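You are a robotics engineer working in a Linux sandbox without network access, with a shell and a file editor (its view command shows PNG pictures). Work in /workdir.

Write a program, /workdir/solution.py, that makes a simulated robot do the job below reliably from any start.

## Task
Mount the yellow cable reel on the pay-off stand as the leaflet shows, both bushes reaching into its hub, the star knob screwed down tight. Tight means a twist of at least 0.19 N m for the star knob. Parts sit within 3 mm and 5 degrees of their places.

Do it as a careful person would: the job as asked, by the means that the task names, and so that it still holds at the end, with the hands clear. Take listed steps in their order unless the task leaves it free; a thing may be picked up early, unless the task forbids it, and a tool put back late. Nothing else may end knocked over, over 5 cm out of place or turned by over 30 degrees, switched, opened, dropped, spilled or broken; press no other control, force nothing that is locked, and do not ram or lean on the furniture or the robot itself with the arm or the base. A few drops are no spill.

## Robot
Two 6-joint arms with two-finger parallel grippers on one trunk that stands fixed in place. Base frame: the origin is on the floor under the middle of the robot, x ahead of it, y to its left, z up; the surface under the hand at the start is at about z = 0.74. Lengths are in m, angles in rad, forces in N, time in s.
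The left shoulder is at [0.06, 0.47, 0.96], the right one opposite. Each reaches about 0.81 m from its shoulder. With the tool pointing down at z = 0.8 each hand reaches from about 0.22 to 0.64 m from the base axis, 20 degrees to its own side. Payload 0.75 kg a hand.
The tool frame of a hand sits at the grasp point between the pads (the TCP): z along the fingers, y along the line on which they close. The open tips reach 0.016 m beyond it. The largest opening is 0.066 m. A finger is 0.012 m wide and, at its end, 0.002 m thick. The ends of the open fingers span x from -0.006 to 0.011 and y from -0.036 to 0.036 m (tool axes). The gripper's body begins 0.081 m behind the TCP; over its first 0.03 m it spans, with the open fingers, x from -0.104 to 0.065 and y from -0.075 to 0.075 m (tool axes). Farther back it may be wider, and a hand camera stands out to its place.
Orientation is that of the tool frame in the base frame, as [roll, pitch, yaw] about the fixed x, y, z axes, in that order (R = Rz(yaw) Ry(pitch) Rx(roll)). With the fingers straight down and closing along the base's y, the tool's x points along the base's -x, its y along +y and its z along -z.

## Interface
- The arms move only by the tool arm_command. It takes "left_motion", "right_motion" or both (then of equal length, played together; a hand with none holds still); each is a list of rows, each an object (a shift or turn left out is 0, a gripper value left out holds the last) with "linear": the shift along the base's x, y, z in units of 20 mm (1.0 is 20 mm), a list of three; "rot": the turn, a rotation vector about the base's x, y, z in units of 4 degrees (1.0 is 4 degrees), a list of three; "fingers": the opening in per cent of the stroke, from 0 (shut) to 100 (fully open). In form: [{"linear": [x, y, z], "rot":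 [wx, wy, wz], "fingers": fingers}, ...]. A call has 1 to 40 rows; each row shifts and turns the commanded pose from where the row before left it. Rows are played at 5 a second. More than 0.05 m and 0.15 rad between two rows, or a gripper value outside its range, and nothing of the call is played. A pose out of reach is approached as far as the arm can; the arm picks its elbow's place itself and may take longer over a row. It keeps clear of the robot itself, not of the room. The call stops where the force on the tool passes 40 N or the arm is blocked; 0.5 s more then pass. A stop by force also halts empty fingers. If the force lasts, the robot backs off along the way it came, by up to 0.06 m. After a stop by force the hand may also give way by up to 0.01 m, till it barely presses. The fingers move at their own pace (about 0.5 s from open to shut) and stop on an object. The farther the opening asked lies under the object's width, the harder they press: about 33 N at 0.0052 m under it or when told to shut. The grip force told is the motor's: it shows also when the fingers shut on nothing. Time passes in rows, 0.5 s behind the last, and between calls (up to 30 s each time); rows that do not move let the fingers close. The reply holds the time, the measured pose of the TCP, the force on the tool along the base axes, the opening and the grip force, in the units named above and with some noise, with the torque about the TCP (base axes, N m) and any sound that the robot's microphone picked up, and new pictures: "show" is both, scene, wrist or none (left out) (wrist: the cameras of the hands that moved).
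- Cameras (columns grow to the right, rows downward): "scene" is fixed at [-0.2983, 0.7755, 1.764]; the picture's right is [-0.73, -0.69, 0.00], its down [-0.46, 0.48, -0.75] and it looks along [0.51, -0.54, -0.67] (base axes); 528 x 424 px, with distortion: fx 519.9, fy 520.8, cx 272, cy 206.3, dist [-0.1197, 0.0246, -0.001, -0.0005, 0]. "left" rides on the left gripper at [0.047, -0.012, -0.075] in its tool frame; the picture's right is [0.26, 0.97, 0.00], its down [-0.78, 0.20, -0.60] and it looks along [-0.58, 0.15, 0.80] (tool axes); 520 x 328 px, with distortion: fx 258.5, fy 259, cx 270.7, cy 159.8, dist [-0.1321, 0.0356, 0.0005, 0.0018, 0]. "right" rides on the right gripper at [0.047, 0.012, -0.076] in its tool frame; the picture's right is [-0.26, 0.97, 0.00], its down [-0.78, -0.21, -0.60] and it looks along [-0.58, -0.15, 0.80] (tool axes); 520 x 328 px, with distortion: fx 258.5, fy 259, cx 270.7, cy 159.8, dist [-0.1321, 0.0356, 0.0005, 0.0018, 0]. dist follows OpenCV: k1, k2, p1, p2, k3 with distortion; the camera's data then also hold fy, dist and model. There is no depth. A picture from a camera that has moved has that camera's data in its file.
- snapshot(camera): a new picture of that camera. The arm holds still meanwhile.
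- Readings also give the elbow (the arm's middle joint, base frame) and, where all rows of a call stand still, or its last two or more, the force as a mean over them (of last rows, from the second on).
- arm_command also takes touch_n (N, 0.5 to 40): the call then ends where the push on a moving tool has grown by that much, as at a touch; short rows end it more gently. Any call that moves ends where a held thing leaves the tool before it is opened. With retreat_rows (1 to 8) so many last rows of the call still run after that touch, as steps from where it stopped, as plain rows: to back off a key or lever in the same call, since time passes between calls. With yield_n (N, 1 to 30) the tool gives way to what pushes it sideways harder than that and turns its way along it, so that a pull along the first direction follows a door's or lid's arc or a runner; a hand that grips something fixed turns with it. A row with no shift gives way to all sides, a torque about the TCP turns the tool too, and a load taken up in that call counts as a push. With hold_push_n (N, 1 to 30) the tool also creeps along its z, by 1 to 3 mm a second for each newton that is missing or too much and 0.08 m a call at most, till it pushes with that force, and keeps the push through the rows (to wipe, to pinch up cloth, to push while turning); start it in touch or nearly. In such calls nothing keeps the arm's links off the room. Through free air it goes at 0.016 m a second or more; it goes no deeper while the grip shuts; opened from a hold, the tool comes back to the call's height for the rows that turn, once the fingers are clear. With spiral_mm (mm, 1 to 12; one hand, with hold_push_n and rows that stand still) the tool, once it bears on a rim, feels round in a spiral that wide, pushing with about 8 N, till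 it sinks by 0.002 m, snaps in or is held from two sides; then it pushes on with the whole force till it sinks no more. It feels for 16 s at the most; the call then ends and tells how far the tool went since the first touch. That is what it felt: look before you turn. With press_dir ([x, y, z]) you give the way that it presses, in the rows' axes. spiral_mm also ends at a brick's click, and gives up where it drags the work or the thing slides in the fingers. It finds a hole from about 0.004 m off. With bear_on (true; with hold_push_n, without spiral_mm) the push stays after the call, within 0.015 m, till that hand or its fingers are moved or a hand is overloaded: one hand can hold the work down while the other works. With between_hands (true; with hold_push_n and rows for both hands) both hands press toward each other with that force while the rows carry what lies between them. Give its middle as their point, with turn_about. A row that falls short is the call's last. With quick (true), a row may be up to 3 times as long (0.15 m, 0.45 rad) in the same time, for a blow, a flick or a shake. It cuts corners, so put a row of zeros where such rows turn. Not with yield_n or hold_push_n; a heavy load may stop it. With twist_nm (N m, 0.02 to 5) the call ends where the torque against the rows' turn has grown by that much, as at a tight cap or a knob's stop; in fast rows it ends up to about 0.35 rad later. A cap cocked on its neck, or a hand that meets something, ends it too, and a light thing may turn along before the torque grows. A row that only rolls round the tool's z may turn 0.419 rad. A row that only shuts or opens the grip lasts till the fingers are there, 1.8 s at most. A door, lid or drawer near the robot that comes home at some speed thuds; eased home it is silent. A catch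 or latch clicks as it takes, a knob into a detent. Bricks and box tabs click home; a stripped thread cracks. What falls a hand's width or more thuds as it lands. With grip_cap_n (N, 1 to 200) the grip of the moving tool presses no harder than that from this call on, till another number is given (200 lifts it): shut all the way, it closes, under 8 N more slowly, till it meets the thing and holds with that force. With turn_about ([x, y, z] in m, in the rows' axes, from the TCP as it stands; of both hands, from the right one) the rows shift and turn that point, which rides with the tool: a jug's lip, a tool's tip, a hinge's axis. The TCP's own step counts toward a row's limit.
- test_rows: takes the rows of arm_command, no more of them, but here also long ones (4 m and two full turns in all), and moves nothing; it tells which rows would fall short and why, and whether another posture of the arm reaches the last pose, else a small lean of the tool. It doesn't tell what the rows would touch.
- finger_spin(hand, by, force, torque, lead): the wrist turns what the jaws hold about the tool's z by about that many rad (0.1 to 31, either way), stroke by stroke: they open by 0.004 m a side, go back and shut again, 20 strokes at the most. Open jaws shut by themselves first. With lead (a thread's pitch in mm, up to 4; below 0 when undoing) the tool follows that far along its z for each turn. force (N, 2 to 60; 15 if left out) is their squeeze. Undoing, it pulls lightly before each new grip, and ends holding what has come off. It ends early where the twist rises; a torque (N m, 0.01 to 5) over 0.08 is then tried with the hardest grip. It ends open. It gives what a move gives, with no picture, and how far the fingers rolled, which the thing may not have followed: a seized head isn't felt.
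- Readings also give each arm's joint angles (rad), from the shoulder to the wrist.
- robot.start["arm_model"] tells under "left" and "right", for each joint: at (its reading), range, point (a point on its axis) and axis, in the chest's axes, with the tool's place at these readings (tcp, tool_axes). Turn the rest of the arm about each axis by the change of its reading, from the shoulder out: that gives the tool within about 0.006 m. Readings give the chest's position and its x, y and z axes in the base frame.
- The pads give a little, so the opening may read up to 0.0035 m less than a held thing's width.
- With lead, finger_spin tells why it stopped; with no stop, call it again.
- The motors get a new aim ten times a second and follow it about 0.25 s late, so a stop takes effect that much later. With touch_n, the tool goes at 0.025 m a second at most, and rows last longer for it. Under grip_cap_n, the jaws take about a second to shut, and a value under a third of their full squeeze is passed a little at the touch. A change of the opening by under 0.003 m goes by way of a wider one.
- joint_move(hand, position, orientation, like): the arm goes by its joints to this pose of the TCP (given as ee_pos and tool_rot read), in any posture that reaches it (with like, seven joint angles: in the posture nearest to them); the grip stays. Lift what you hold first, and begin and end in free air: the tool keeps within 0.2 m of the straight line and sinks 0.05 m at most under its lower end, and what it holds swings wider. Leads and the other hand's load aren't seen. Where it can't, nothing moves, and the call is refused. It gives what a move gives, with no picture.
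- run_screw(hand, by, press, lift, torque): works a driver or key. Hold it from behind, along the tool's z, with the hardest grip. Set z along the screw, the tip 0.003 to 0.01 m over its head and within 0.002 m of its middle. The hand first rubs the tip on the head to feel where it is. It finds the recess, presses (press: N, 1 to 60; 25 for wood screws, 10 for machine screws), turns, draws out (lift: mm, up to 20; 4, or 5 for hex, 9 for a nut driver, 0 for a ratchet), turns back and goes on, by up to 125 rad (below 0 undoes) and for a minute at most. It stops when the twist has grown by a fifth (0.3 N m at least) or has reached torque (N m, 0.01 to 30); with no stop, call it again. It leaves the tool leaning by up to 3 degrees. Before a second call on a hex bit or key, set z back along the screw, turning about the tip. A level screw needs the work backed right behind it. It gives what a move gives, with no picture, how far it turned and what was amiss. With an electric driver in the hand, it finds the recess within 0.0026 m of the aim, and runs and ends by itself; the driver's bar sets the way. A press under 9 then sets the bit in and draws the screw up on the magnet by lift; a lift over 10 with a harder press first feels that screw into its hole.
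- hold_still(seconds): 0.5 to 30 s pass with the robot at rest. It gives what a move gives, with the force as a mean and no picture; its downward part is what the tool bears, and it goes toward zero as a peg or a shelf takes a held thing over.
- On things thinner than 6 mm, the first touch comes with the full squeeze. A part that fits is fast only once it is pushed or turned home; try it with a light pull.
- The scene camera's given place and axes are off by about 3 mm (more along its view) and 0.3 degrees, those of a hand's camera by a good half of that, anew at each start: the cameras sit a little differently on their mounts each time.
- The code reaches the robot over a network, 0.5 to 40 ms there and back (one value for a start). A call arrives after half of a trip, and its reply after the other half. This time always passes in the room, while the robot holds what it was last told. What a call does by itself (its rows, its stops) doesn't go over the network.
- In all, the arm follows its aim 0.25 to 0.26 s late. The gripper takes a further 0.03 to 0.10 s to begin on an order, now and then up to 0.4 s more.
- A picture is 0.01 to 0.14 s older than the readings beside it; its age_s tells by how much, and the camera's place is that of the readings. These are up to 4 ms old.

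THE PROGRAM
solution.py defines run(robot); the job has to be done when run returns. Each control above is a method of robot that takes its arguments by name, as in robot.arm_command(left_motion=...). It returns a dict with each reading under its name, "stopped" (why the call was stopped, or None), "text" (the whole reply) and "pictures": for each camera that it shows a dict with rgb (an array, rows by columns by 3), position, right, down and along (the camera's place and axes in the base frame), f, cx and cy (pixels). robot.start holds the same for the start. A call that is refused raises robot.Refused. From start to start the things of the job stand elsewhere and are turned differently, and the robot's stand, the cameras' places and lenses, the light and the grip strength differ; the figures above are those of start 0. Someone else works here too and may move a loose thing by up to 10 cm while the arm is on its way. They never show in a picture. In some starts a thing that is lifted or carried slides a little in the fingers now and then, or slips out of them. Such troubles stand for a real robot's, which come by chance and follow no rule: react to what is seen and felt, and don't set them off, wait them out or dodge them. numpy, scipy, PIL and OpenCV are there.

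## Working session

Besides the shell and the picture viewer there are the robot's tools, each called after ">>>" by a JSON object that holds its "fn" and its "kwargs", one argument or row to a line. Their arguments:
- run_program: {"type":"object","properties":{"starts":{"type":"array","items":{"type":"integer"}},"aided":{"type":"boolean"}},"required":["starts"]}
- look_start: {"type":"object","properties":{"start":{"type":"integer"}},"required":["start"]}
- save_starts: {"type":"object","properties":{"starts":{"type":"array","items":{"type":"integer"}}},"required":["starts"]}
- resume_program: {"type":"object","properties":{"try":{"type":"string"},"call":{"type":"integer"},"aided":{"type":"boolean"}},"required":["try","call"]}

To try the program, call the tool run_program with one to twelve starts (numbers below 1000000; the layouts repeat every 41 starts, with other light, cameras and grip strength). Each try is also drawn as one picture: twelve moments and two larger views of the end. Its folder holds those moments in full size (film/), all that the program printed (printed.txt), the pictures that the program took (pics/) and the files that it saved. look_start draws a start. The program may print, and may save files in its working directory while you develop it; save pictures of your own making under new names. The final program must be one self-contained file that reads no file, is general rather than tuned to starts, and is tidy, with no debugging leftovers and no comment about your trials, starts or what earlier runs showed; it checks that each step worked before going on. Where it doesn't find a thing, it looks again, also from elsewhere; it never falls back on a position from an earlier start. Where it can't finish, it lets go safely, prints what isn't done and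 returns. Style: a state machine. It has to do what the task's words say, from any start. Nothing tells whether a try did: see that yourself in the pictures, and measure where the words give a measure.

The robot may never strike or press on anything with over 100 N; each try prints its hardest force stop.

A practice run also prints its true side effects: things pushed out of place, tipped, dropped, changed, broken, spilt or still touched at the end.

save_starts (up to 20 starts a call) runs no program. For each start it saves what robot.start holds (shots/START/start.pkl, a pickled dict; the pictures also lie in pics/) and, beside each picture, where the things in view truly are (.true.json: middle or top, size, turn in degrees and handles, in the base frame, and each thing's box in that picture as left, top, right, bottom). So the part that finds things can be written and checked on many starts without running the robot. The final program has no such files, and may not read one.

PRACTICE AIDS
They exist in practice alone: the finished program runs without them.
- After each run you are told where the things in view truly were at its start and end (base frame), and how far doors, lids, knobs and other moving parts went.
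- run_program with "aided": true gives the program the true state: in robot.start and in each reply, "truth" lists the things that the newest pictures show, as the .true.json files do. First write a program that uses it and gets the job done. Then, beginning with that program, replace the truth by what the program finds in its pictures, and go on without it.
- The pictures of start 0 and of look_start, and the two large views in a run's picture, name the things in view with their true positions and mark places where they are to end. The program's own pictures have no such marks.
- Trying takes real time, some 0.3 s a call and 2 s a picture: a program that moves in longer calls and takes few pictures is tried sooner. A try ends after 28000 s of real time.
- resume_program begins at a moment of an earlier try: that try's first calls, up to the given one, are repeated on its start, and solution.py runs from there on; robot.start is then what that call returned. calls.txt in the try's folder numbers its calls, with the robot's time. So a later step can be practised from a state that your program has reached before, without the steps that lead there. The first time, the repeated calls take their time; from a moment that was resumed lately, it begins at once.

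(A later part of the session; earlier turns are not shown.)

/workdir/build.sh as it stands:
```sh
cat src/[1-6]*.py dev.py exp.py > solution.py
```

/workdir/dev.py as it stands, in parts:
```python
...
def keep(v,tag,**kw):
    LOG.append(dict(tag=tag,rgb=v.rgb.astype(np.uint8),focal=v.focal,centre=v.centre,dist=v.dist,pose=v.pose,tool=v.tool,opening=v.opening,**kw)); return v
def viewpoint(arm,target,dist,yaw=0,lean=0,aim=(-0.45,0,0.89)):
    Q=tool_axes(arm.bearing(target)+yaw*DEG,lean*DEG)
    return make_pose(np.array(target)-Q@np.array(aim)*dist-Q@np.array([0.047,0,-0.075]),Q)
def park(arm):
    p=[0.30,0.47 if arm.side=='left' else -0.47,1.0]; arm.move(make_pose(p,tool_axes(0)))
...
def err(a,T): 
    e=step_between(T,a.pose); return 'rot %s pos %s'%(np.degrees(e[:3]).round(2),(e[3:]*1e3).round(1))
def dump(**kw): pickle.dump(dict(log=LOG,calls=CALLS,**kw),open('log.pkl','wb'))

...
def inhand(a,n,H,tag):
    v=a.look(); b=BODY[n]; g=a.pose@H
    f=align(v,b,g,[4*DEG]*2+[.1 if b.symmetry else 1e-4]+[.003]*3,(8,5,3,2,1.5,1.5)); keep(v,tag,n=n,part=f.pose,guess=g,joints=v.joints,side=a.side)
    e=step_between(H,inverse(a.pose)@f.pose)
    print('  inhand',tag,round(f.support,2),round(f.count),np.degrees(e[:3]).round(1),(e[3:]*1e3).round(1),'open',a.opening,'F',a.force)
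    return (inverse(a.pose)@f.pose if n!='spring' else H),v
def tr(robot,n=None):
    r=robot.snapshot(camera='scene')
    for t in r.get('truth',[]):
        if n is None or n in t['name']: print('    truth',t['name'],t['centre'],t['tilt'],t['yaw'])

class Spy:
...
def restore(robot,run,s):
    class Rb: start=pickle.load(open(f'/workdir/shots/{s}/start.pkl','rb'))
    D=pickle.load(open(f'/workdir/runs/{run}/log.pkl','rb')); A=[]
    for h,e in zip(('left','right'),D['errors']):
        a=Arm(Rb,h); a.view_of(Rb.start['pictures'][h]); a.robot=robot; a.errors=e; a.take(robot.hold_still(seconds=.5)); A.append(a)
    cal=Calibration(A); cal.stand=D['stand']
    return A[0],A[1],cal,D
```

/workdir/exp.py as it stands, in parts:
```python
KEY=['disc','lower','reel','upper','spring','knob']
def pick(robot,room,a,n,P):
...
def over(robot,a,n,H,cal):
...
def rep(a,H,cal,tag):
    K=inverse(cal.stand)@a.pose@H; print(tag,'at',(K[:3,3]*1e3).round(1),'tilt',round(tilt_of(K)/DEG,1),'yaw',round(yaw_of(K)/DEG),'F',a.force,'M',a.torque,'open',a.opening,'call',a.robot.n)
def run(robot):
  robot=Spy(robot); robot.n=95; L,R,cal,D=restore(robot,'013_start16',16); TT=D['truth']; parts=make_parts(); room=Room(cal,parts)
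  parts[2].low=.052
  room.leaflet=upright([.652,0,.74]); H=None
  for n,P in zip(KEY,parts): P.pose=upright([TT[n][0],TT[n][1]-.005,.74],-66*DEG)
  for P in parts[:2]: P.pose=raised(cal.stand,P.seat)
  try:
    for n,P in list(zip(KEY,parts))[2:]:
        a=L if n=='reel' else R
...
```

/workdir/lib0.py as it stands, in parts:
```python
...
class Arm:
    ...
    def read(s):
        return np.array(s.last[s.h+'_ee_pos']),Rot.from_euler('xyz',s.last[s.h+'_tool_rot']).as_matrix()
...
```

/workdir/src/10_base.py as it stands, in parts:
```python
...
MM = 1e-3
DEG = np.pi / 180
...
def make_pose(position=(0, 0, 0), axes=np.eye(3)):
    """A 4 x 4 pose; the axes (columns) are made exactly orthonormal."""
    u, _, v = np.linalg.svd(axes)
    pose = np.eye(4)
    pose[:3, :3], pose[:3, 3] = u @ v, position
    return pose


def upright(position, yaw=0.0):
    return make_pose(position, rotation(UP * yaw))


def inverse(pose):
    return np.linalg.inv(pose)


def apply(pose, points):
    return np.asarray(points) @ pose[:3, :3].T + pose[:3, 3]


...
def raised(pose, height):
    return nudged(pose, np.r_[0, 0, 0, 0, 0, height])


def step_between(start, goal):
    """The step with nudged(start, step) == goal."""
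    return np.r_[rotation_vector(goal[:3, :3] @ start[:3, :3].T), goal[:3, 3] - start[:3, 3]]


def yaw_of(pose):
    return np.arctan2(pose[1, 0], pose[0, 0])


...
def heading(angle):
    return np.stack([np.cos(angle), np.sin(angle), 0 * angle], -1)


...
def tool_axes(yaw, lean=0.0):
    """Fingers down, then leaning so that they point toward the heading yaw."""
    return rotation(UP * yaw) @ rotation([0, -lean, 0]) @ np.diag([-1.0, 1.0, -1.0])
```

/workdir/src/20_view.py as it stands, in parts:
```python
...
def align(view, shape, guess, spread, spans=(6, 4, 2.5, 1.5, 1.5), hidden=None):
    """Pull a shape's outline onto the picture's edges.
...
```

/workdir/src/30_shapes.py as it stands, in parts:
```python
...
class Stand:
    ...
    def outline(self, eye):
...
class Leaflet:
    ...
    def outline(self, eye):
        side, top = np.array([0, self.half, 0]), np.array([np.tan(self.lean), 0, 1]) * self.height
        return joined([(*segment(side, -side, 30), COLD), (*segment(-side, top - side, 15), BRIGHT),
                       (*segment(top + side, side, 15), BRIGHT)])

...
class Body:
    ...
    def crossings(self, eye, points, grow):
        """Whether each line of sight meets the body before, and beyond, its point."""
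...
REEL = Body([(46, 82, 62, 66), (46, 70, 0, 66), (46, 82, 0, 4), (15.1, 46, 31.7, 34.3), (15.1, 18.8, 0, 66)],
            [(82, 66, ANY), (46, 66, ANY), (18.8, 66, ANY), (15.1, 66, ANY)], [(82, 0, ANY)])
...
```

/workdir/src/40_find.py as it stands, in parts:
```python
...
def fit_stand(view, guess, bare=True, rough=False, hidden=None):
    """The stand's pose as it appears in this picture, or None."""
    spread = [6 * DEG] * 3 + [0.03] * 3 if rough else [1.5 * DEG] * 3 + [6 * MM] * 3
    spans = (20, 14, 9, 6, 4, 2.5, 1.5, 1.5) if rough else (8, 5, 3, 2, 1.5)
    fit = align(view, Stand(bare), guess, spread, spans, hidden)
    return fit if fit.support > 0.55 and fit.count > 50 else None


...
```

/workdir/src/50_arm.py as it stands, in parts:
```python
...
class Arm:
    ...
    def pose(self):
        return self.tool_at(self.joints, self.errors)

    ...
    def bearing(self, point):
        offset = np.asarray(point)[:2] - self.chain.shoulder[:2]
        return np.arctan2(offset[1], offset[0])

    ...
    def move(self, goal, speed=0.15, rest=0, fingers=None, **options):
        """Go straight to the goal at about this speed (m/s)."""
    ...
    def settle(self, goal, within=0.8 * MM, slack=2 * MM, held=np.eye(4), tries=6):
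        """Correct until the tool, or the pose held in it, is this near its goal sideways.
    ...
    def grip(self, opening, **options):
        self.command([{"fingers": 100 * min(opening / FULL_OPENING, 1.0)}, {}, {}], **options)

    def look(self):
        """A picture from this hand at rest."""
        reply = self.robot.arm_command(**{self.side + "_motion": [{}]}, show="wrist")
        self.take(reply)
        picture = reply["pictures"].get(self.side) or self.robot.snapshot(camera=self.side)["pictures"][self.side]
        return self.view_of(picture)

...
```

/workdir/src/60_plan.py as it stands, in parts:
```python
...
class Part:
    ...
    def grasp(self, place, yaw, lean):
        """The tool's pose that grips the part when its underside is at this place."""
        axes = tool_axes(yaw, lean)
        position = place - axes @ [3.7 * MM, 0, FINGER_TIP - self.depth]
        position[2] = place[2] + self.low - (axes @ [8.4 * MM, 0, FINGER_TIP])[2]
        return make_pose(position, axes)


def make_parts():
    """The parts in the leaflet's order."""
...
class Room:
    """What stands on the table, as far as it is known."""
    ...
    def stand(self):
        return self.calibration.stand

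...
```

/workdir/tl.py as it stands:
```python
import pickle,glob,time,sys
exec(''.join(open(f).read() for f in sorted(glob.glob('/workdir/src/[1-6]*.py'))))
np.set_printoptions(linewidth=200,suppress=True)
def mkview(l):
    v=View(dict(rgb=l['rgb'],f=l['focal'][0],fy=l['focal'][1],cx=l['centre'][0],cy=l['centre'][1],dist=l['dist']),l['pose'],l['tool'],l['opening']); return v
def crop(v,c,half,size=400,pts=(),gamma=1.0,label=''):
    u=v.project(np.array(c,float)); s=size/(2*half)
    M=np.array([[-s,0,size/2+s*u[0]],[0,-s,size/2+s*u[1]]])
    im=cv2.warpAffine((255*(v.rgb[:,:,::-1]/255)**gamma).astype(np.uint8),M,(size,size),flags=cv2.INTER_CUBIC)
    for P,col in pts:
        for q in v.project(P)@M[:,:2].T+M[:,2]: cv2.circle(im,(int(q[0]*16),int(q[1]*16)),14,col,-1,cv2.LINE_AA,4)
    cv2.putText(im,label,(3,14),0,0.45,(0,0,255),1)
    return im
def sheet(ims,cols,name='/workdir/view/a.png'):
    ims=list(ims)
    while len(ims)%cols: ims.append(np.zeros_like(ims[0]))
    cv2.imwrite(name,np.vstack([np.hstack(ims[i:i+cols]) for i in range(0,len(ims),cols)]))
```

>>> {"fn": "resume_program", "kwargs": {
  "try": "013_start16",
  "call": 95,
  "aided": true
}}

```text
start 16: the program ran to its end; ended at 446 s after 240 calls; force stops 1, the hardest at 40 N; side effects: payoff knob is still touched; picture: runs/016_start16/film.png
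truly, at the start (base frame, m): cork brake disc middle [0.318, -0.091, 0.744], turned 145.0 degrees; flanged bush middle [0.364, -0.21, 0.752], turned 118.0 degrees; yellow cable reel middle [0.503, 0.22, 0.773], turned 104.0 degrees; flanged bush middle [0.562, -0.182, 0.752], turned -67.0 degrees; brake spring middle [0.42, -0.375, 0.751], turned 136.0 degrees; star knob middle [0.508, -0.278, 0.752], turned -96.0 degrees
truly, at the end (base frame, m): yellow cable reel middle [0.45, -0.083, 0.822], turned 109.0 degrees; flanged bush middle [0.447, -0.08, 0.868], turned -132.0 degrees; brake spring middle [0.45, -0.081, 0.891], turned -91.0 degrees; star knob middle [0.447, -0.079, 0.914], turned -76.0 degrees; pay-off leaflet middle [0.749, 0.003, 0.873], turned -91.0 degrees
.4  0. ] [ 0.4 -0.1 -0.5] open 0.0506 F [ 6.7  7.3 -0.1]
  settle True rot [ 0.15 -0.11  0.06] pos [-0.3 -0.5  0.8]
over at [ -0.2  -0.4 160.8] tilt 0.2 yaw -130 F [ 8.4  7.6 -1.1] M [-0.14  0.14  0.04] open 0.0506 call 284
    truth flanged bush [0.447, -0.08, 0.913] 180 -130.0
in at [ -1.   -0.3 143.1] tilt 0.3 yaw -130 F [1.1 0.2 3.3] M [-0.12  0.13  0.02] open 0.0506 call 286
   [stop 287] stopped in row 7 (right hand): the force on the tool changed by as much as was asked; the commanded pose now lies on the row's line, as far along as the tool got
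low at [  0.4   0.1 115.5] tilt 1.0 yaw -131 F [-1.4 -2.2  2.4] M [ 0.13 -0.15 -0.04] open 0.0506 call 287
  inhand down 0.92 81 [-0.2  1.8  0.1] [ 0.6  0.  -0.5] open 0.0506 F [-1.  -1.1  1. ]
    truth flanged bush [0.447, -0.08, 0.868] 176 -130.0
spring lean 0 turn 0 cost 2.0
  seen [ 0.4164 -0.384   0.7397] 0.64 35
  gap 0.0775693887819459
   rot [-0.09  0.14  0.02] pos [-1.3 -0.6 -0. ]
   rot [ 0.03 -0.41  0.06] pos [ 0.2 -0.4 -0.2] [ 0.8 -0.7  2.6]
  grip 0.0267 rot [ 0.06 -0.53  0.07] pos [ 0.2 -0.1 -0.6] [ 3.1 -0.6  6. ]
  inhand lifted 0.7 24 [-3.3  2.9  0. ] [0.1 0.3 1.5] open 0.0267 F [ 0.5  0.  -4.5]
  inhand over 0.12 4 [ 0.6 -1.4 -0. ] [-0.7  1.1 -1.3] open 0.0267 F [ 4.3  4.1 -0.8]
  settle True rot [-0.33  0.02 -0.23] pos [ 0.2 -0.  -1.1]
over at [  0.2  -0.1 158.9] tilt 0.3 yaw -35 F [ 7.3  8.  -0.7] M [-0.02  0.11  0.03] open 0.0267 call 310
    truth brake spring [0.448, -0.079, 0.909] 0 165.0
in at [ -2.1   1.7 140.8] tilt 0.2 yaw -35 F [2.8 3.3 6.1] M [-0.15  0.16 -0.02] open 0.0267 call 312
low at [  1.4   4.4 138.1] tilt 2.0 yaw -34 F [ 1.2  1.7 20.3] M [-0.13  0.32  0.09] open 0.0267 call 313
  inhand down 0.12 4 [ 0.5 -0.1 -0. ] [0.1 0.9 0.4] open 0.0267 F [-0.2  1.2 20.9]
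    truth brake spring [0.449, -0.081, 0.891] 4 161.0
knob lean 0 turn -29 cost 2.7
  seen [ 0.5059 -0.2879  0.739 ] 0.87 96
  gap 0.04476529087420751
   rot [-0.11  0.1  -0.06] pos [-0.8 -0.5  0.2]
   rot [-0.11  0.1  -0.06] pos [-0.8 -0.5  0.2] [-6.6 -2.3  2.1]
  grip 0.0479 rot [ 0.04  0.03 -0.06] pos [-0.4 -0.   0.2] [-3.3 -1.7  1.2]
  inhand lifted 0.89 82 [ 0.1 -0.3 -0.1] [-0.8 -0.4  0.1] open 0.0479 F [-1.1 -0.2 -3.8]
  inhand over 0.86 81 [0.3 0.2 0.6] [ 0.   0.1 -0.1] open 0.0479 F [9.7 9.2 0.5]
  settle True rot [ 0.07  0.32 -0.23] pos [-0.1  0.2  2.2]
over at [ -0.2   0.3 162.2] tilt 0.3 yaw -46 F [9.5 9.9 3.3] M [-0.12  0.1   0.01] open 0.0479 call 334
    truth star knob [0.447, -0.079, 0.914] 0 -76.0
```

```bash
cd /workdir; cat runs/016_start16/printed.txt | cut -c1-170
```

```text
reel lean 45 turn -40 cost 7.5
  seen [0.5065 0.2164 0.7395] 0.98 216
  gap 0.061883469915174905
   rot [-0.31  0.24 -0.29] pos [-0.5 -0.9  1.3]
   rot [0.26 0.45 0.22] pos [-0.   0.8 -0.1] [-2.6  2.   1.8]
  grip 0.0373 rot [0.26 0.45 0.22] pos [ 0.1  0.7 -0.2] [-4.   2.   2.4]
  inhand lifted 0.82 93 [ 0.1  0.6 -0.1] [-0.2 -0.2 -1.3] open 0.0373 F [ 0.8 -0.5 -9.2]
  inhand over 0.83 95 [-0.1  0.1  0.1] [ 0.2  0.2 -0.2] open 0.0373 F [  6.9 -10.1  -3.7]
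  settle True rot [ 0.54  0.54 -0.08] pos [ 0.9 -0.3  2.9]
over at [  0.3   0.4 162.9] tilt 0.8 yaw -51 F [-1.   1.5 -8.1] M [-0.13 -0.14  0.  ] open 0.0373 call 114
    truth yellow cable reel [0.449, -0.082, 0.936] 1 118.0
in at [ -0.4   1.6 141.5] tilt 0.1 yaw -51 F [ 1.2 -1.4 -2.1] M [0.13 0.13 0.02] open 0.0373 call 116
low at [-2.7  1.8 59.8] tilt 0.5 yaw -51 F [ 0.8  0.2 -2.2] M [ 0.17  0.14 -0.03] open 0.0373 call 117
settled (0, 0) at [ 0.5 -0.3 58.8] tilt 0.2 yaw -51 F [ 0.4  0.5 -1.9] M [0.17 0.15 0.02] open 0.0373 call 119
    truth yellow cable reel [0.449, -0.083, 0.831] 0 119.0
  pushed at [ 2.8 -3.2 53.4] tilt 1.1 yaw -51 F [-1.   1.5  3.1] M [0.18 0.27 0.02] open 0.0373 call 121
    truth yellow cable reel [0.451, -0.085, 0.826] 1 118.0
  wiggled at [ 2.8 -2.8 52.7] tilt 1.6 yaw -51 F [-2.3  0.6  3.7] M [0.02 0.08 0.01] open 0.0372 call 123
    truth yellow cable reel [0.45, -0.084, 0.825] 2 118.0
  inhand down 0.49 55 [-1.5  0.9  1.5] [-1.1  3.1  0.9] open 0.0372 F [-1.8  0.4  3.6]
settled (-1, 1) at [ 2.6  2.3 58.2] tilt 2.8 yaw -51 F [ 1.6 -3.7 -8.8] M [0.04 0.02 0.02] open 0.0372 call 129
    truth yellow cable reel [0.448, -0.081, 0.831] 3 117.0
  pushed at [ 5.9 -2.5 62. ] tilt 1.9 yaw -51 F [ 1.5 -2.4 -2.6] M [ 0.2   0.12 -0.01] open 0.0372 call 131
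    truth yellow cable reel [0.451, -0.085, 0.834] 1 117.0
  wiggled at [ 5.1 -3.8 50.3] tilt 2.7 yaw -51 F [-3.8  5.6  4.1] M [ 0.09 -0.15  0.02] open 0.0372 call 133
    truth yellow cable reel [0.448, -0.085, 0.823] 4 116.0
  inhand down 0.52 57 [ 0.1  2.2 -0.1] [ 0.6  0.6 -0.3] open 0.0372 F [-3.6  4.9  4.3]
settled (1, -1) at [ 5.2 -0.5 60.1] tilt 3.9 yaw -51 F [ 3.5 -3.7 -8.2] M [-0.02  0.06  0.  ] open 0.0371 call 143
    truth yellow cable reel [0.45, -0.085, 0.833] 2 115.0
  pushed at [ 6.3 -3.3 60.6] tilt 3.1 yaw -51 F [-4.5  5.8 -1.3] M [0.18 0.12 0.  ] open 0.0366 call 145
    truth yellow cable reel [0.45, -0.086, 0.833] 1 111.0
  wiggled at [ 7.5 -4.5 52.4] tilt 2.1 yaw -51 F [-8.6 11.4  5.7] M [-0.18 -0.15 -0.03] open 0.0366 call 147
    truth yellow cable reel [0.45, -0.085, 0.825] 3 111.0
  inhand down 0.47 48 [ 0.8  1.2 -0.9] [ 1.7  0.4 -2.5] open 0.0366 F [-8.2  9.3  4. ]
settled (-2.5, 2.5) at [-0.6  6.8 52.2] tilt 4.9 yaw -52 F [ 18.1 -25.7 -18. ] M [0.16 0.14 0.  ] open 0.0366 call 157
    truth yellow cable reel [0.447, -0.081, 0.824] 3 110.0
  pushed at [ 1.5  4.6 51.4] tilt 3.3 yaw -52 F [ 13.6 -19.6 -10.4] M [0.35 0.28 0.05] open 0.0366 call 159
    truth yellow cable reel [0.447, -0.082, 0.823] 2 110.0
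  wiggled at [ 7.2 -4.4 53.7] tilt 1.3 yaw -51 F [-12.9  16.4   5.6] M [-0.25 -0.19 -0.02] open 0.0366 call 161
    truth yellow cable reel [0.45, -0.087, 0.826] 1 110.0
  inhand down 0.52 54 [ 0.  -0.1 -0. ] [ 1.1 -0.3 -1.2] open 0.0366 F [-10.1  14.3   3.2]
settled (1, 2.5) at [ 1.4  7.8 59.1] tilt 4.7 yaw -51 F [ 3.5 -6.2 -9.3] M [-0.13 -0.15 -0.02] open 0.0366 call 170
    truth yellow cable reel [0.448, -0.078, 0.831] 6 110.0
  pushed at [ 3.8  4.8 59.6] tilt 3.2 yaw -51 F [ 1.7 -4.5 -4.8] M [0.16 0.1  0.05] open 0.0366 call 172
    truth yellow cable reel [0.449, -0.08, 0.831] 4 110.0
  wiggled at [ 4.3  0.1 53. ] tilt 2.7 yaw -51 F [-10.   13.4   6.4] M [-0.13 -0.25 -0.06] open 0.0366 call 174
    truth yellow cable reel [0.449, -0.085, 0.825] 4 110.0
  inhand down 0.73 79 [ 0.7  1.2 -0.8] [ 2.  -3.9 -1.1] open 0.0366 F [-8.6 11.1  4.3]
settled (-2.5, -1) at [-6.9  0.5 59.2] tilt 5.6 yaw -52 F [  7.2  -8.7 -15.7] M [-0.01 -0.17  0.01] open 0.0365 call 184
    truth yellow cable reel [0.445, -0.087, 0.831] 0 110.0
  pushed at [-3.6 -1.  59.6] tilt 4.4 yaw -52 F [ 6.6 -8.2 -9.5] M [0.52 0.29 0.1 ] open 0.0365 call 186
    truth yellow cable reel [0.447, -0.087, 0.832] 0 110.0
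   [stop 188] stopped in row 23 (left hand): the force on the tool passed its limit at 40 N (the readings are from after the stop); the commanded pose is now the measured
  wiggled at [ 0.2 -2.5 53.1] tilt 2.4 yaw -51 F [-7.4  9.7  6.4] M [-0.17 -0.02 -0.04] open 0.0365 call 188
    truth yellow cable reel [0.45, -0.087, 0.826] 0 110.0
  inhand down 0.77 84 [ 0.2 -2.  -0.2] [-0.8 -0.8  1.3] open 0.0365 F [-6.4  8.2  6.3]
settled (2, -2) at [-0.8  1.7 58.5] tilt 3.2 yaw -51 F [ 4.8 -7.5 -6.1] M [0.18 0.06 0.  ] open 0.0365 call 196
    truth yellow cable reel [0.45, -0.082, 0.831] 3 110.0
  pushed at [ 1.5 -1.2 58.6] tilt 1.8 yaw -51 F [ 0.5  0.6 -2.9] M [0.14 0.13 0.02] open 0.0365 call 198
    truth yellow cable reel [0.451, -0.085, 0.831] 2 110.0
  wiggled at [ 2.1 -2.  52.7] tilt 1.3 yaw -51 F [-8.   9.9  6.4] M [-0.21 -0.21 -0.05] open 0.0365 call 200
    truth yellow cable reel [0.452, -0.085, 0.826] 1 110.0
  inhand down 0.71 78 [-0.1 -0.2  0.1] [-0.2  0.4  0.2] open 0.0365 F [-7.   9.8  4.8]
settled (4, 0) at [ 1.2  3.5 57.9] tilt 3.4 yaw -51 F [ 6.8 -8.6 -7.8] M [ 0.04 -0.02 -0.02] open 0.0365 call 209
    truth yellow cable reel [0.451, -0.081, 0.831] 3 110.0
  pushed at [ 2.5  0.5 57.9] tilt 2.0 yaw -51 F [ 0.3 -0.7 -2.3] M [0.14 0.1  0.  ] open 0.0365 call 211
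    truth yellow cable reel [0.452, -0.083, 0.831] 2 110.0
  wiggled at [ 3.  -1.6 52.8] tilt 1.4 yaw -51 F [-9.6 12.5  5.6] M [-0.25 -0.19 -0.04] open 0.0365 call 213
    truth yellow cable reel [0.452, -0.085, 0.826] 1 110.0
  inhand down 0.69 76 [-0.  -0.2  0. ] [ 0.   0.  -0.1] open 0.0365 F [-8.7 11.1  3.7]
settled (-1, 4) at [-4.4  6.3 59.3] tilt 3.7 yaw -52 F [ 4.6 -7.5 -9.7] M [ 0.14  0.03 -0.02] open 0.0365 call 223
    truth yellow cable reel [0.447, -0.079, 0.832] 0 110.0
  pushed at [-0.   3.1 62.7] tilt 2.0 yaw -51 F [ 3.  -5.5 -4.4] M [0.11 0.17 0.01] open 0.0365 call 225
    truth yellow cable reel [0.451, -0.082, 0.835] 2 110.0
  wiggled at [ 3.1 -1.5 53.2] tilt 1.1 yaw -51 F [-12.7  16.7   4.8] M [-0.28 -0.17 -0.06] open 0.0365 call 227
    truth yellow cable reel [0.452, -0.085, 0.826] 0 110.0
  inhand down 0.79 87 [ 0.1 -0.6 -0.1] [-0.3 -0.3  0.6] open 0.0365 F [-11.6  15.9   3.9]
settled (0, 0) at [-3.3  2.2 58.1] tilt 3.4 yaw -52 F [ 1.6 -1.6 -9.3] M [-0.08 -0.12  0.  ] open 0.0365 call 232
    truth yellow cable reel [0.447, -0.082, 0.831] 3 110.0
  pushed at [-0.1 -2.6 61.8] tilt 1.7 yaw -52 F [ 2.1 -2.5 -3.2] M [0.16 0.12 0.01] open 0.0365 call 234
    truth yellow cable reel [0.45, -0.086, 0.835] 1 110.0
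  wiggled at [ 1.7 -3.4 52.9] tilt 0.7 yaw -52 F [-12.2  15.4   6.2] M [-0.19 -0.24 -0.04] open 0.0365 call 236
    truth yellow cable reel [0.45, -0.086, 0.826] 0 109.0
  inhand down 0.74 81 [ 0.1 -0.  -0.1] [-0.  -0.2  0.2] open 0.0365 F [-11.2  14.2   5.5]
settled (-1, 1) at [-3.9  3.2 56.6] tilt 3.0 yaw -52 F [  6.1  -8.7 -11.7] M [ 0.04  0.03 -0.02] open 0.0365 call 246
    truth yellow cable reel [0.447, -0.081, 0.83] 3 110.0
  pushed at [ 0.9 -2.6 61.9] tilt 0.9 yaw -52 F [ 6.9 -8.5 -6.9] M [0.15 0.14 0.02] open 0.0365 call 248
    truth yellow cable reel [0.45, -0.085, 0.835] 1 110.0
  wiggled at [ 3.4 -4.3 52.8] tilt 1.5 yaw -52 F [-10.6  12.7   5.4] M [-0.24 -0.25 -0.04] open 0.0365 call 250
    truth yellow cable reel [0.451, -0.085, 0.826] 0 110.0
  inhand down 0.74 80 [-0.2  2.   0.2] [ 1.2  0.5 -1.8] open 0.0365 F [-9.9 11.9  4. ]
settled (0, 0) at [-3.2  5.  56.4] tilt 4.9 yaw -51 F [ 1.6 -3.1 -8.8] M [-0.17 -0.19 -0.03] open 0.0365 call 255
    truth yellow cable reel [0.447, -0.08, 0.829] 5 110.0
  pushed at [-1.2  1.  59.6] tilt 3.8 yaw -52 F [ 2.3 -3.5 -3.9] M [ 0.12  0.11 -0.01] open 0.0365 call 257
    truth yellow cable reel [0.449, -0.084, 0.832] 4 110.0
  wiggled at [ 0.  -0.1 52.1] tilt 3.8 yaw -52 F [-14.5  21.1   6.2] M [-0.14 -0.25 -0.02] open 0.0365 call 259
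    truth yellow cable reel [0.45, -0.084, 0.825] 4 109.0
  inhand down 0.71 76 [-0. -0.  0.] [ 0.   0.1 -0. ] open 0.0365 F [-14.5  19.4   2.8]
  inhand down 0.74 80 [ 0.1 -0.  -0.1] [-0.1 -0.1  0.1] open 0.0365 F [-3.4  3.  -6.9]
    truth yellow cable reel [0.45, -0.084, 0.822] 5 109.0
upper lean 15 turn 80 cost 8.6
  seen [ 0.5614 -0.1919  0.7385] 0.98 102
  gap 0.009295628654800504
   rot [ 0.2  -0.37  0.1 ] pos [-1.9  1.   0.3]
   rot [-0.06  0.09 -0.43] pos [-2.2  0.3 -2.8] [-3.9 -2.5  0.2]
  grip 0.0506 rot [-0.06  0.11 -0.14] pos [-2.4 -0.1 -2.7] [-6.2 -2.8  1.1]
  inhand lifted 0.82 73 [ 0.2 -0.2 -0.1] [0.3 1.8 0.2] open 0.0506 F [ 0.1  0.  -4. ]
  inhand over 0.88 78 [-0.1  0.4  0. ] [ 0.4 -0.1 -0.5] open 0.0506 F [ 6.7  7.3 -0.1]
  settle True rot [ 0.15 -0.11  0.06] pos [-0.3 -0.5  0.8]
over at [ -0.2  -0.4 160.8] tilt 0.2 yaw -130 F [ 8.4  7.6 -1.1] M [-0.14  0.14  0.04] open 0.0506 call 284
    truth flanged bush [0.447, -0.08, 0.913] 180 -130.0
in at [ -1.   -0.3 143.1] tilt 0.3 yaw -130 F [1.1 0.2 3.3] M [-0.12  0.13  0.02] open 0.0506 call 286
   [stop 287] stopped in row 7 (right hand): the force on the tool changed by as much as was asked; the commanded pose now lies on the row's line, as far along as the too
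low at [  0.4   0.1 115.5] tilt 1.0 yaw -131 F [-1.4 -2.2  2.4] M [ 0.13 -0.15 -0.04] open 0.0506 call 287
  inhand down 0.92 81 [-0.2  1.8  0.1] [ 0.6  0.  -0.5] open 0.0506 F [-1.  -1.1  1. ]
    truth flanged bush [0.447, -0.08, 0.868] 176 -130.0
spring lean 0 turn 0 cost 2.0
  seen [ 0.4164 -0.384   0.7397] 0.64 35
  gap 0.0775693887819459
   rot [-0.09  0.14  0.02] pos [-1.3 -0.6 -0. ]
   rot [ 0.03 -0.41  0.06] pos [ 0.2 -0.4 -0.2] [ 0.8 -0.7  2.6]
  grip 0.0267 rot [ 0.06 -0.53  0.07] pos [ 0.2 -0.1 -0.6] [ 3.1 -0.6  6. ]
  inhand lifted 0.7 24 [-3.3  2.9  0. ] [0.1 0.3 1.5] open 0.0267 F [ 0.5  0.  -4.5]
  inhand over 0.12 4 [ 0.6 -1.4 -0. ] [-0.7  1.1 -1.3] open 0.0267 F [ 4.3  4.1 -0.8]
  settle True rot [-0.33  0.02 -0.23] pos [ 0.2 -0.  -1.1]
over at [  0.2  -0.1 158.9] tilt 0.3 yaw -35 F [ 7.3  8.  -0.7] M [-0.02  0.11  0.03] open 0.0267 call 310
    truth brake spring [0.448, -0.079, 0.909] 0 165.0
in at [ -2.1   1.7 140.8] tilt 0.2 yaw -35 F [2.8 3.3 6.1] M [-0.15  0.16 -0.02] open 0.0267 call 312
low at [  1.4   4.4 138.1] tilt 2.0 yaw -34 F [ 1.2  1.7 20.3] M [-0.13  0.32  0.09] open 0.0267 call 313
  inhand down 0.12 4 [ 0.5 -0.1 -0. ] [0.1 0.9 0.4] open 0.0267 F [-0.2  1.2 20.9]
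    truth brake spring [0.449, -0.081, 0.891] 4 161.0
knob lean 0 turn -29 cost 2.7
  seen [ 0.5059 -0.2879  0.739 ] 0.87 96
  gap 0.04476529087420751
   rot [-0.11  0.1  -0.06] pos [-0.8 -0.5  0.2]
   rot [-0.11  0.1  -0.06] pos [-0.8 -0.5  0.2] [-6.6 -2.3  2.1]
  grip 0.0479 rot [ 0.04  0.03 -0.06] pos [-0.4 -0.   0.2] [-3.3 -1.7  1.2]
  inhand lifted 0.89 82 [ 0.1 -0.3 -0.1] [-0.8 -0.4  0.1] open 0.0479 F [-1.1 -0.2 -3.8]
  inhand over 0.86 81 [0.3 0.2 0.6] [ 0.   0.1 -0.1] open 0.0479 F [9.7 9.2 0.5]
  settle True rot [ 0.07  0.32 -0.23] pos [-0.1  0.2  2.2]
over at [ -0.2   0.3 162.2] tilt 0.3 yaw -46 F [9.5 9.9 3.3] M [-0.12  0.1   0.01] open 0.0479 call 334
    truth star knob [0.447, -0.079, 0.914] 0 -76.0
```

```bash
cd /workdir; python3 - <<'E'
s=open('exp.py').read()
s=s[:s.index('def run(robot)')]
s+='''
def observe(o,cal,guess,tag):
    v=o.look(); b=REEL
    f=fit_stand(v,cal.stand,bare=False,hidden=lambda X:b.crossings(apply(inverse(guess),v.eye),apply(inverse(guess),X),4*MM)[0])
    if f is None: print('no stand'); S=cal.stand
    else: S=f.pose; e=step_between(cal.stand,S); print('   stand',round(f.support,2),round(f.count),np.degrees(e[:3]).round(2),(e[3:]*1e3).round(1))
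    g=S@inverse(cal.stand)@guess
    r=align(v,b,g,[4*DEG]*2+[1e-4]+[.005,.005,.008],(8,5,3,2,1.5,1.5)); keep(v,tag,n='reel',part=r.pose,stand=S)
    K=inverse(S)@r.pose; print('   seen',tag,(K[:3,3]*1e3).round(1),'mid',(apply(K,[0,0,.033])*1e3).round(1),'axis',np.degrees(K[:2,2]).round(1),round(r.support,2),round(r.count))
    return K
def goal_for(a,H,cal,h,d=(0,0)):
    return upright(cal.stand[:3,3]+[d[0],d[1],h],yaw_of(a.pose@H))@inverse(H)
def run(robot):
  robot=Spy(robot); robot.n=95; L,R,cal,D=restore(robot,'013_start16',16); TT=D['truth']; parts=make_parts(); room=Room(cal,parts)
  parts[2].low=.052
  room.leaflet=upright([.652,0,.74]); H=None
  for n,P in zip(KEY,parts): P.pose=upright([TT[n][0],TT[n][1]-.005,.74],-66*DEG)
  for P in parts[:2]: P.pose=raised(cal.stand,P.seat)
  try:
    n='reel'; P=parts[2]; a=L
    H=pick(robot,room,a,n,P); H,T=over(robot,a,n,H,cal)
    a.move(goal_for(a,H,cal,.06),.04,rest=1)
    R.move(viewpoint(R,cal.stand[:3,3]+[0,0,.05],.34,0,22)); d=np.zeros(2); rad=heading(a.bearing(cal.stand[:3,3]))[:2]; yaw=yaw_of(a.pose)+np.pi
    for k,off in enumerate((0,0,-3,0)):
        for i in range(3):
            a.settle(goal_for(a,H,cal,.057,d+off*MM*rad),.5*MM,2*MM,H); rep(a,H,cal,'settled'); tr(robot,'reel')
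            K=observe(R,cal,a.pose@H,'held'); d=(a.pose@H)[:2,3]-cal.stand[:2,3]-K[:2,3]
            if np.linalg.norm(K[:2,3]-off*MM*rad)<.7*MM: break
        a.grip(.05); tr(robot,'reel'); K=observe(R,cal,raised(cal.stand,.044),'let go')
        if K[2,3]>.043:
            a.move(raised(a.pose,.07),.08); a.grip(0)
            low=K[:2,2]/np.linalg.norm(K[:2,2]); spot=cal.stand[:3,3]+np.r_[low*.062,.112]
            if low@rad<.3:
                G=make_pose(spot,tool_axes(yaw,30*DEG)); G=G@upright([0,0,-.016])
                a.move(raised(G,.05)); a.move(raised(G,.008),.05); a.move(raised(G,-.014),.02,rest=2); print('pressed',err(a,G),a.force); tr(robot,'reel')
                a.move(raised(G,.06),.08); tr(robot,'reel'); K=observe(R,cal,raised(cal.stand,.044),'pressed')
            a.grip(.052)
        if k==3 and K[2,3]<.043: break
        W=cal.stand@K; G=P.grasp(W[:3,3]-np.r_[d*0,0],yaw,45*DEG)
        if a.pose[2,3]>G[2,3]+.03: a.move(raised(G,.06),.08)
        a.move(G,.04,rest=1); a.settle(G,1*MM,1.5*MM); a.grip(0); H=inverse(a.pose)@W; a.move(raised(a.pose,.06-K[2,3]),.03,rest=1); H,v=inhand(a,n,H,'again')
    a.move(raised(a.pose,.74+.18-a.pose[2,3]),.1); a.grip(.066); park(a); P.pose=raised(cal.stand,P.seat)
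    for n,P in list(zip(KEY,parts))[3:]:
        a=R
        H=pick(robot,room,a,n,P); H,T=over(robot,a,n,H,cal); rep(a,H,cal,'over')
        if n=='knob': break
        G=raised(T,.14-.16); a.move(G,.02,rest=1)
        G=raised(T,P.seat+.002-.16); a.move(G,.04,rest=1,touch_n=20); rep(a,H,cal,'low')
        a.grip(min(.066,a.opening+.014)); a.move(raised(a.pose,.74+.18-a.pose[2,3]),.1); a.grip(.066); keep(a.look(),'after',n=n); 
        tr(robot,P.name.split()[-1]); P.pose=raised(cal.stand,P.seat)
  except Trouble as e: print('trouble',e)
  finally: dump(stand=cal.stand,truth=TT,errors=[L.errors,R.errors],H=H)
'''
open('exp.py','w').write(s)
E
sh build.sh
```

```text
(no output)
```

>>> {"fn": "resume_program", "kwargs": {
  "try": "013_start16",
  "call": 95,
  "aided": true
}}

```text
start 16: the program ran to its end; ended at 370 s after 204 calls; force stops 16, the hardest at 40 N; side effects: payoff knob is still touched; picture: runs/017_start16/film.png
truly, at the start (base frame, m): cork brake disc middle [0.318, -0.091, 0.744], turned 145.0 degrees; flanged bush middle [0.364, -0.21, 0.752], turned 118.0 degrees; yellow cable reel middle [0.503, 0.22, 0.773], turned 104.0 degrees; flanged bush middle [0.562, -0.182, 0.752], turned -67.0 degrees; brake spring middle [0.42, -0.375, 0.751], turned 136.0 degrees; star knob middle [0.508, -0.278, 0.752], turned -96.0 degrees
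truly, at the end (base frame, m): yellow cable reel middle [0.446, -0.08, 0.812], turned 109.0 degrees; flanged bush middle [0.447, -0.08, 0.843], turned -131.0 degrees; brake spring middle [0.447, -0.08, 0.866], turned 166.0 degrees; star knob middle [0.448, -0.079, 0.913], turned -75.0 degrees; pay-off leaflet middle [0.749, 0.003, 0.873], turned -91.0 degrees
5 110.0
   stand 0.94 89 [ 0.21 -0.27 -0.14] [ 1.4  1.7 -0.6]
   seen held [-1.6  1.5 47.8] mid [-3.   3.2 80.7] axis [-2.5  2.9] 0.63 173
    truth yellow cable reel [0.446, -0.08, 0.812] 0 109.0
   stand 0.97 90 [ 0.2  -0.32 -0.23] [ 1.7  1.2 -1. ]
   seen let go [ 0.4  0.6 39.5] mid [-0.5 -0.3 72.5] axis [-1.6 -1.5] 0.7 197
upper lean 15 turn 80 cost 8.6
  seen [ 0.5613 -0.1918  0.7381] 0.98 102
  gap 0.009150823279381477
   rot [ 0.11 -0.51  0.03] pos [0.3 0.8 1.2]
   rot [-0.52 -0.84  0.  ] pos [0.6 0.4 0.8] [-5.7 -2.6  2. ]
  grip 0.0506 rot [-0.55 -0.73  0.03] pos [0.4 0.3 0.8] [-5.5 -2.3  2. ]
  inhand lifted 0.87 79 [ 0. -0. -0.] [ 0.  -1.1 -0.7] open 0.0506 F [ 0.3 -0.2 -4.5]
  inhand over 0.87 79 [-0.  -0.3  0. ] [-0.  -0.   0.1] open 0.0506 F [ 7.   7.7 -0.6]
  settle True rot [ 0.29 -0.42  0.07] pos [-0.2  0.5  2.9]
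over at [  0.    0.7 162.9] tilt 0.5 yaw -131 F [7.3 6.5 1.1] M [-0.13  0.1   0.04] open 0.0506 call 247
low at [-0.3 -0.8 93.7] tilt 0.2 yaw -131 F [1.4 1.5 2.2] M [-0.04  0.18  0.01] open 0.0506 call 249
    truth flanged bush [0.447, -0.08, 0.843] 180 -131.0
spring lean 0 turn 0 cost 2.0
  seen [ 0.4161 -0.384   0.7402] 0.61 34
  gap 0.07803424791176666
   rot [ 0.04  0.04 -0.2 ] pos [ 0.1 -0.3 -0.6]
   rot [ 0.04  0.04 -0.2 ] pos [ 0.1 -0.3 -0.6] [1.5 0.5 2.4]
  grip 0.0265 rot [ 0.07  0.21 -0.44] pos [-0.1 -0.  -1.2] [0.3 0.5 6.1]
  inhand lifted 0.72 23 [-0.3 -0.2  0. ] [-3.3 -0.6  5.4] open 0.0265 F [-1.  -0.2 -4. ]
  inhand over 0.23 7 [-1.6 -3.7 -0. ] [-1.9  0.7  0.3] open 0.0265 F [-4.  -3.9 -2.4]
  settle True rot [-0.36  0.17  0.3 ] pos [-0.3 -0.3 -1.5]
over at [ -0.3  -0.4 158.5] tilt 0.4 yaw -34 F [6.1 7.3 1.4] M [-0.14  0.13  0.02] open 0.0265 call 272
low at [ -1.5  -1.3 117.2] tilt 0.3 yaw -35 F [1.  2.  1.9] M [-0.11  0.13  0.01] open 0.0265 call 274
    truth brake spring [0.447, -0.08, 0.866] 0 166.0
knob lean 0 turn -29 cost 2.7
  seen [ 0.5059 -0.288   0.7391] 0.91 97
  gap 0.045022362301695665
   rot [-0.03 -0.14 -0.27] pos [-1.3 -1.2  2.8]
   rot [-0.23  0.02 -0.29] pos [ 0.8  0.  -0.1] [-5.5 -2.8  2.2]
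  grip 0.0478 rot [-0.29 -0.13 -0.4 ] pos [ 1.8 -0.1 -0.2] [-1.8 -0.1  0.9]
  inhand lifted 0.91 84 [-0.3 -0.5  0. ] [-0.9 -1.2  0.3] open 0.0478 F [-0.5 -0.8 -3.8]
  inhand over 0.81 76 [-0.1  0.6 -0. ] [ 0.3  0.3 -0.3] open 0.0478 F [0.9 1.  2.4]
  settle True rot [-0.47  0.41 -0.06] pos [0.9 0.2 0.6]
over at [  0.7   0.1 160.7] tilt 0.6 yaw -45 F [-7.1 -7.3 -2.3] M [-0.01 -0.07  0.03] open 0.0478 call 299
```

```bash
cd /workdir; sed -n '1,/^upper/p' runs/017_start16/printed.txt | cut -c1-130
```

```text
reel lean 45 turn -40 cost 7.5
  seen [0.5065 0.2162 0.7394] 0.97 215
  gap 0.06183956743405428
   rot [ 0.15 -0.03 -0.06] pos [ 0.5 -0.4  1. ]
   rot [ 0.15 -0.03 -0.06] pos [ 0.5 -0.4  1. ] [-4.4  1.5  2.9]
  grip 0.0374 rot [ 0.16 -0.06  0.15] pos [ 1.  -0.9  1. ] [-4.8  1.7  1.2]
  inhand lifted 0.9 104 [ 0.3  0.6 -0.3] [-0.5 -0.2 -0.7] open 0.0374 F [ 0.  -0.7 -9.9]
  inhand over 0.85 99 [-0.1 -0.1  0.1] [-0.   0.4  0. ] open 0.0374 F [  8.2 -12.6  -5.6]
  settle True rot [0.68 0.35 0.29] pos [ 0.7 -0.2 -0.5]
settled at [ 0.8  0.3 57. ] tilt 0.5 yaw -51 F [-4.5  7.8 -4.2] M [-0.02  0.04  0.02] open 0.0374 call 121
    truth yellow cable reel [0.449, -0.082, 0.83] 1 119.0
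   stand 0.98 91 [ 0.31 -0.45 -0.25] [ 1.6  1.6 -1.4]
   seen held [ 3.2 -1.7 57.7] mid [ 2.2 -2.7 90.6] axis [-1.7 -1.8] 0.65 185
settled at [-2.9  3.6 51.7] tilt 0.6 yaw -51 F [  7.8 -12.8 -12.6] M [0.13 0.15 0.03] open 0.0374 call 129
    truth yellow cable reel [0.446, -0.079, 0.825] 0 119.0
   stand 0.98 92 [ 0.2  -0.44 -0.32] [ 1.5  1.4 -1.1]
   seen held [-1.2  1.3 53.7] mid [-1.7  0.1 86.7] axis [-0.8 -2. ] 0.64 178
settled at [-1.2  2.5 58.7] tilt 0.6 yaw -51 F [ 11.  -15.9 -11.3] M [0.15 0.15 0.05] open 0.0374 call 135
    truth yellow cable reel [0.448, -0.08, 0.831] 1 119.0
   stand 0.98 91 [ 0.53 -0.51 -0.18] [ 1.8  1.4 -1.3]
   seen held [ 1.2  0.4 60.2] mid [ 0.3 -0.7 93.2] axis [-1.5 -1.9] 0.63 176
    truth yellow cable reel [0.447, -0.08, 0.812] 0 119.0
   stand 0.98 91 [ 0.24 -0.37 -0.22] [ 1.6  1.1 -1.1]
   seen let go [-0.6 -0.6 39. ] mid [-1.  -1.1 72. ] axis [-0.7 -0.9] 0.78 219
  inhand again 0.39 46 [-0.5 -0.9  0.4] [-0.2  1.2 -0.1] open 0.0369 F [  3.1  -3.6 -10.3]
   [stop 151] stopped in row 2 (left hand): the arm was blocked; the commanded pose is now the measured one
settled at [-4.2  7.6 41.1] tilt 1.6 yaw 0 F [  8.3 -10.2  -5.7] M [ 0.18 -0.02  0.03] open 0.0369 call 152
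    truth yellow cable reel [0.445, -0.077, 0.814] 6 118.0
   stand 0.96 92 [ 0.15 -0.34 -0.24] [ 1.5  1.1 -1.1]
   seen held [-1.1  0.6 41.8] mid [-2.4  2.8 74.7] axis [-2.1  3.8] 0.65 179
   [stop 156] stopped in row 2 (left hand): the force on the tool passed its limit at 40 N (the readings are from after the stop);
   [stop 158] stopped in row 2 (left hand): the force on the tool passed its limit at 40 N (the readings are from after the stop);
settled at [-5.1  8.3 41.9] tilt 1.0 yaw 0 F [ 16.8 -24.3 -16.3] M [-0.26 -0.29  0.05] open 0.0367 call 160
    truth yellow cable reel [0.445, -0.077, 0.814] 6 114.0
   stand 0.96 92 [ 0.38 -0.53 -0.15] [ 1.6  1.7 -1.2]
   seen held [-0.   0.5 41.4] mid [-1.4  3.1 74.3] axis [-2.4  4.5] 0.61 171
    truth yellow cable reel [0.446, -0.08, 0.812] 0 114.0
   stand 0.98 91 [ 0.29 -0.39 -0.18] [ 1.7  1.3 -1.3]
   seen let go [ 0.1  0.7 39.7] mid [-0.7 -0.1 72.7] axis [-1.4 -1.5] 0.65 183
  inhand again 0.41 49 [-0.2 -0.2  0.2] [0.1 0.3 0.6] open 0.0362 F [  3.1  -5.6 -10.2]
   [stop 171] stopped in row 2 (left hand): the force on the tool passed its limit at 40 N (the readings are from after the stop);
   [stop 172] stopped in row 2 (left hand): the force on the tool passed its limit at 40 N (the readings are from after the stop);
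   [stop 174] stopped in row 2 (left hand): the force on the tool passed its limit at 40 N (the readings are from after the stop);
   [stop 176] stopped in row 2 (left hand): the force on the tool passed its limit at 40 N (the readings are from after the stop);
settled at [-5.3  7.5 43.5] tilt 0.4 yaw 0 F [ 2.1 -3.5 -2.1] M [ 0.22  0.12 -0.06] open 0.0361 call 176
    truth yellow cable reel [0.445, -0.077, 0.815] 6 110.0
   stand 0.96 92 [ 0.25 -0.38 -0.2 ] [ 1.7  1.4 -1. ]
   seen held [-2.1 -0.4 45.8] mid [-4.2  1.5 78.7] axis [-3.7  3.4] 0.61 167
   [stop 180] stopped in row 2 (left hand): the force on the tool passed its limit at 40 N (the readings are from after the stop);
   [stop 182] stopped in row 2 (left hand): the force on the tool passed its limit at 40 N (the readings are from after the stop);
   [stop 184] stopped in row 2 (left hand): the force on the tool passed its limit at 40 N (the readings are from after the stop);
settled at [-5.9  8.7 45.4] tilt 0.4 yaw 0 F [ 2.7 -4.  -2.6] M [ 0.18  0.03 -0.02] open 0.0363 call 184
    truth yellow cable reel [0.445, -0.077, 0.817] 6 110.0
   stand 0.96 92 [ 0.45 -0.51 -0.22] [ 1.9  1.5 -1.2]
   seen held [-3.9  1.6 47.8] mid [-5.   3.  80.8] axis [-2.   2.4] 0.59 161
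   [stop 189] stopped in row 2 (left hand): the force on the tool passed its limit at 40 N (the readings are from after the stop);
   [stop 192] stopped in row 2 (left hand): the force on the tool passed its limit at 40 N (the readings are from after the stop);
settled at [-6.3  9.  47.6] tilt 0.5 yaw 0 F [ 3.5 -5.5 -3.5] M [ 0.21  0.1  -0.01] open 0.0365 call 192
    truth yellow cable reel [0.445, -0.076, 0.819] 6 110.0
   stand 0.96 92 [ 0.43 -0.47 -0.15] [ 1.7  1.6 -1.1]
   seen held [-5.2  1.6 51.3] mid [-6.2  2.8 84.3] axis [-1.6  2. ] 0.57 155
    truth yellow cable reel [0.446, -0.08, 0.812] 0 110.0
   stand 0.96 89 [ 0.18 -0.27 -0.22] [ 1.7  1.2 -1. ]
   seen let go [-1.1 -0.1 40.2] mid [-1.8 -0.9 73.1] axis [-1.3 -1.3] 0.59 163
  inhand again 0.36 42 [ 0.3 -1.4 -0.3] [-1.6 -0.   2.3] open 0.0365 F [  3.7  -5.8 -10.9]
   [stop 204] stopped in row 2 (left hand): the force on the tool passed its limit at 40 N (the readings are from after the stop);
   [stop 206] stopped in row 2 (left hand): the force on the tool passed its limit at 40 N (the readings are from after the stop);
   [stop 208] stopped in row 2 (left hand): the force on the tool passed its limit at 40 N (the readings are from after the stop);
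settled at [-3.9  4.8 43.5] tilt 0.4 yaw -1 F [ 2.1 -2.7 -1.7] M [0.12 0.11 0.02] open 0.0365 call 208
    truth yellow cable reel [0.445, -0.077, 0.815] 6 110.0
   stand 0.97 92 [ 0.33 -0.41 -0.23] [ 1.8  1.4 -1. ]
   seen held [-1.4  0.3 45. ] mid [-3.5  2.2 77.8] axis [-3.6  3.4] 0.63 174
   [stop 214] stopped in row 2 (left hand): the force on the tool passed its limit at 40 N (the readings are from after the stop);
settled at [-4.8  5.4 46. ] tilt 0.8 yaw -1 F [ 15.9 -23.4 -12. ] M [0.18 0.11 0.01] open 0.0365 call 216
    truth yellow cable reel [0.445, -0.077, 0.817] 6 110.0
   stand 0.97 92 [ 0.41 -0.54 -0.23] [ 1.7  1.9 -1.1]
   seen held [-1.6  0.8 46.5] mid [-3.   2.8 79.5] axis [-2.4  3.5] 0.63 173
   [stop 220] stopped in row 2 (left hand): the force on the tool passed its limit at 40 N (the readings are from after the stop);
settled at [-4.6  5.9 47.2] tilt 0.7 yaw -1 F [ 19.3 -28.5 -18.5] M [-0.1  -0.18 -0.01] open 0.0365 call 224
    truth yellow cable reel [0.445, -0.076, 0.819] 5 110.0
   stand 0.94 89 [ 0.21 -0.27 -0.14] [ 1.4  1.7 -0.6]
   seen held [-1.6  1.5 47.8] mid [-3.   3.2 80.7] axis [-2.5  2.9] 0.63 173
    truth yellow cable reel [0.446, -0.08, 0.812] 0 109.0
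   stand 0.97 90 [ 0.2  -0.32 -0.23] [ 1.7  1.2 -1. ]
   seen let go [ 0.4  0.6 39.5] mid [-0.5 -0.3 72.5] axis [-1.6 -1.5] 0.7 197
upper lean 15 turn 80 cost 8.6
```

```bash
cd /workdir; cat > t9.py <<'E'
from tl import *
D=pickle.load(open('runs/017_start16/log.pkl','rb')); ims=[]
print([(i,l['tag']) for i,l in enumerate(D['log'])])
for i in (3,6,7,2):
    l=D['log'][i]
    v=mkview(l); P=l['part']; pts=apply(P,REEL.outline(apply(inverse(P),v.eye))[0])
    ims.append(crop(v,apply(P,[0,0,.05]),110 if i in(3,6) else 250,750,[(pts,(0,255,0))],.6,l['tag']))
sheet(ims,2)
E
python3 t9.py
```

```text
[(0, 'pre'), (1, 'lifted'), (2, 'over'), (3, 'held'), (4, 'held'), (5, 'held'), (6, 'let go'), (7, 'again'), (8, 'held'), (9, 'held'), (10, 'let go'), (11, 'again'), (12, 'held'), (13, 'held'), (14, 'held'), (15, 'let go'), (16, 'again'), (17, 'held'), (18, 'held'), (19, 'held'), (20, 'let go'), (21, 'pre'), (22, 'lifted'), (23, 'over'), (24, 'after'), (25, 'pre'), (26, 'lifted'), (27, 'over'), (28, 'after'), (29, 'pre'), (30, 'lifted'), (31, 'over')]
```

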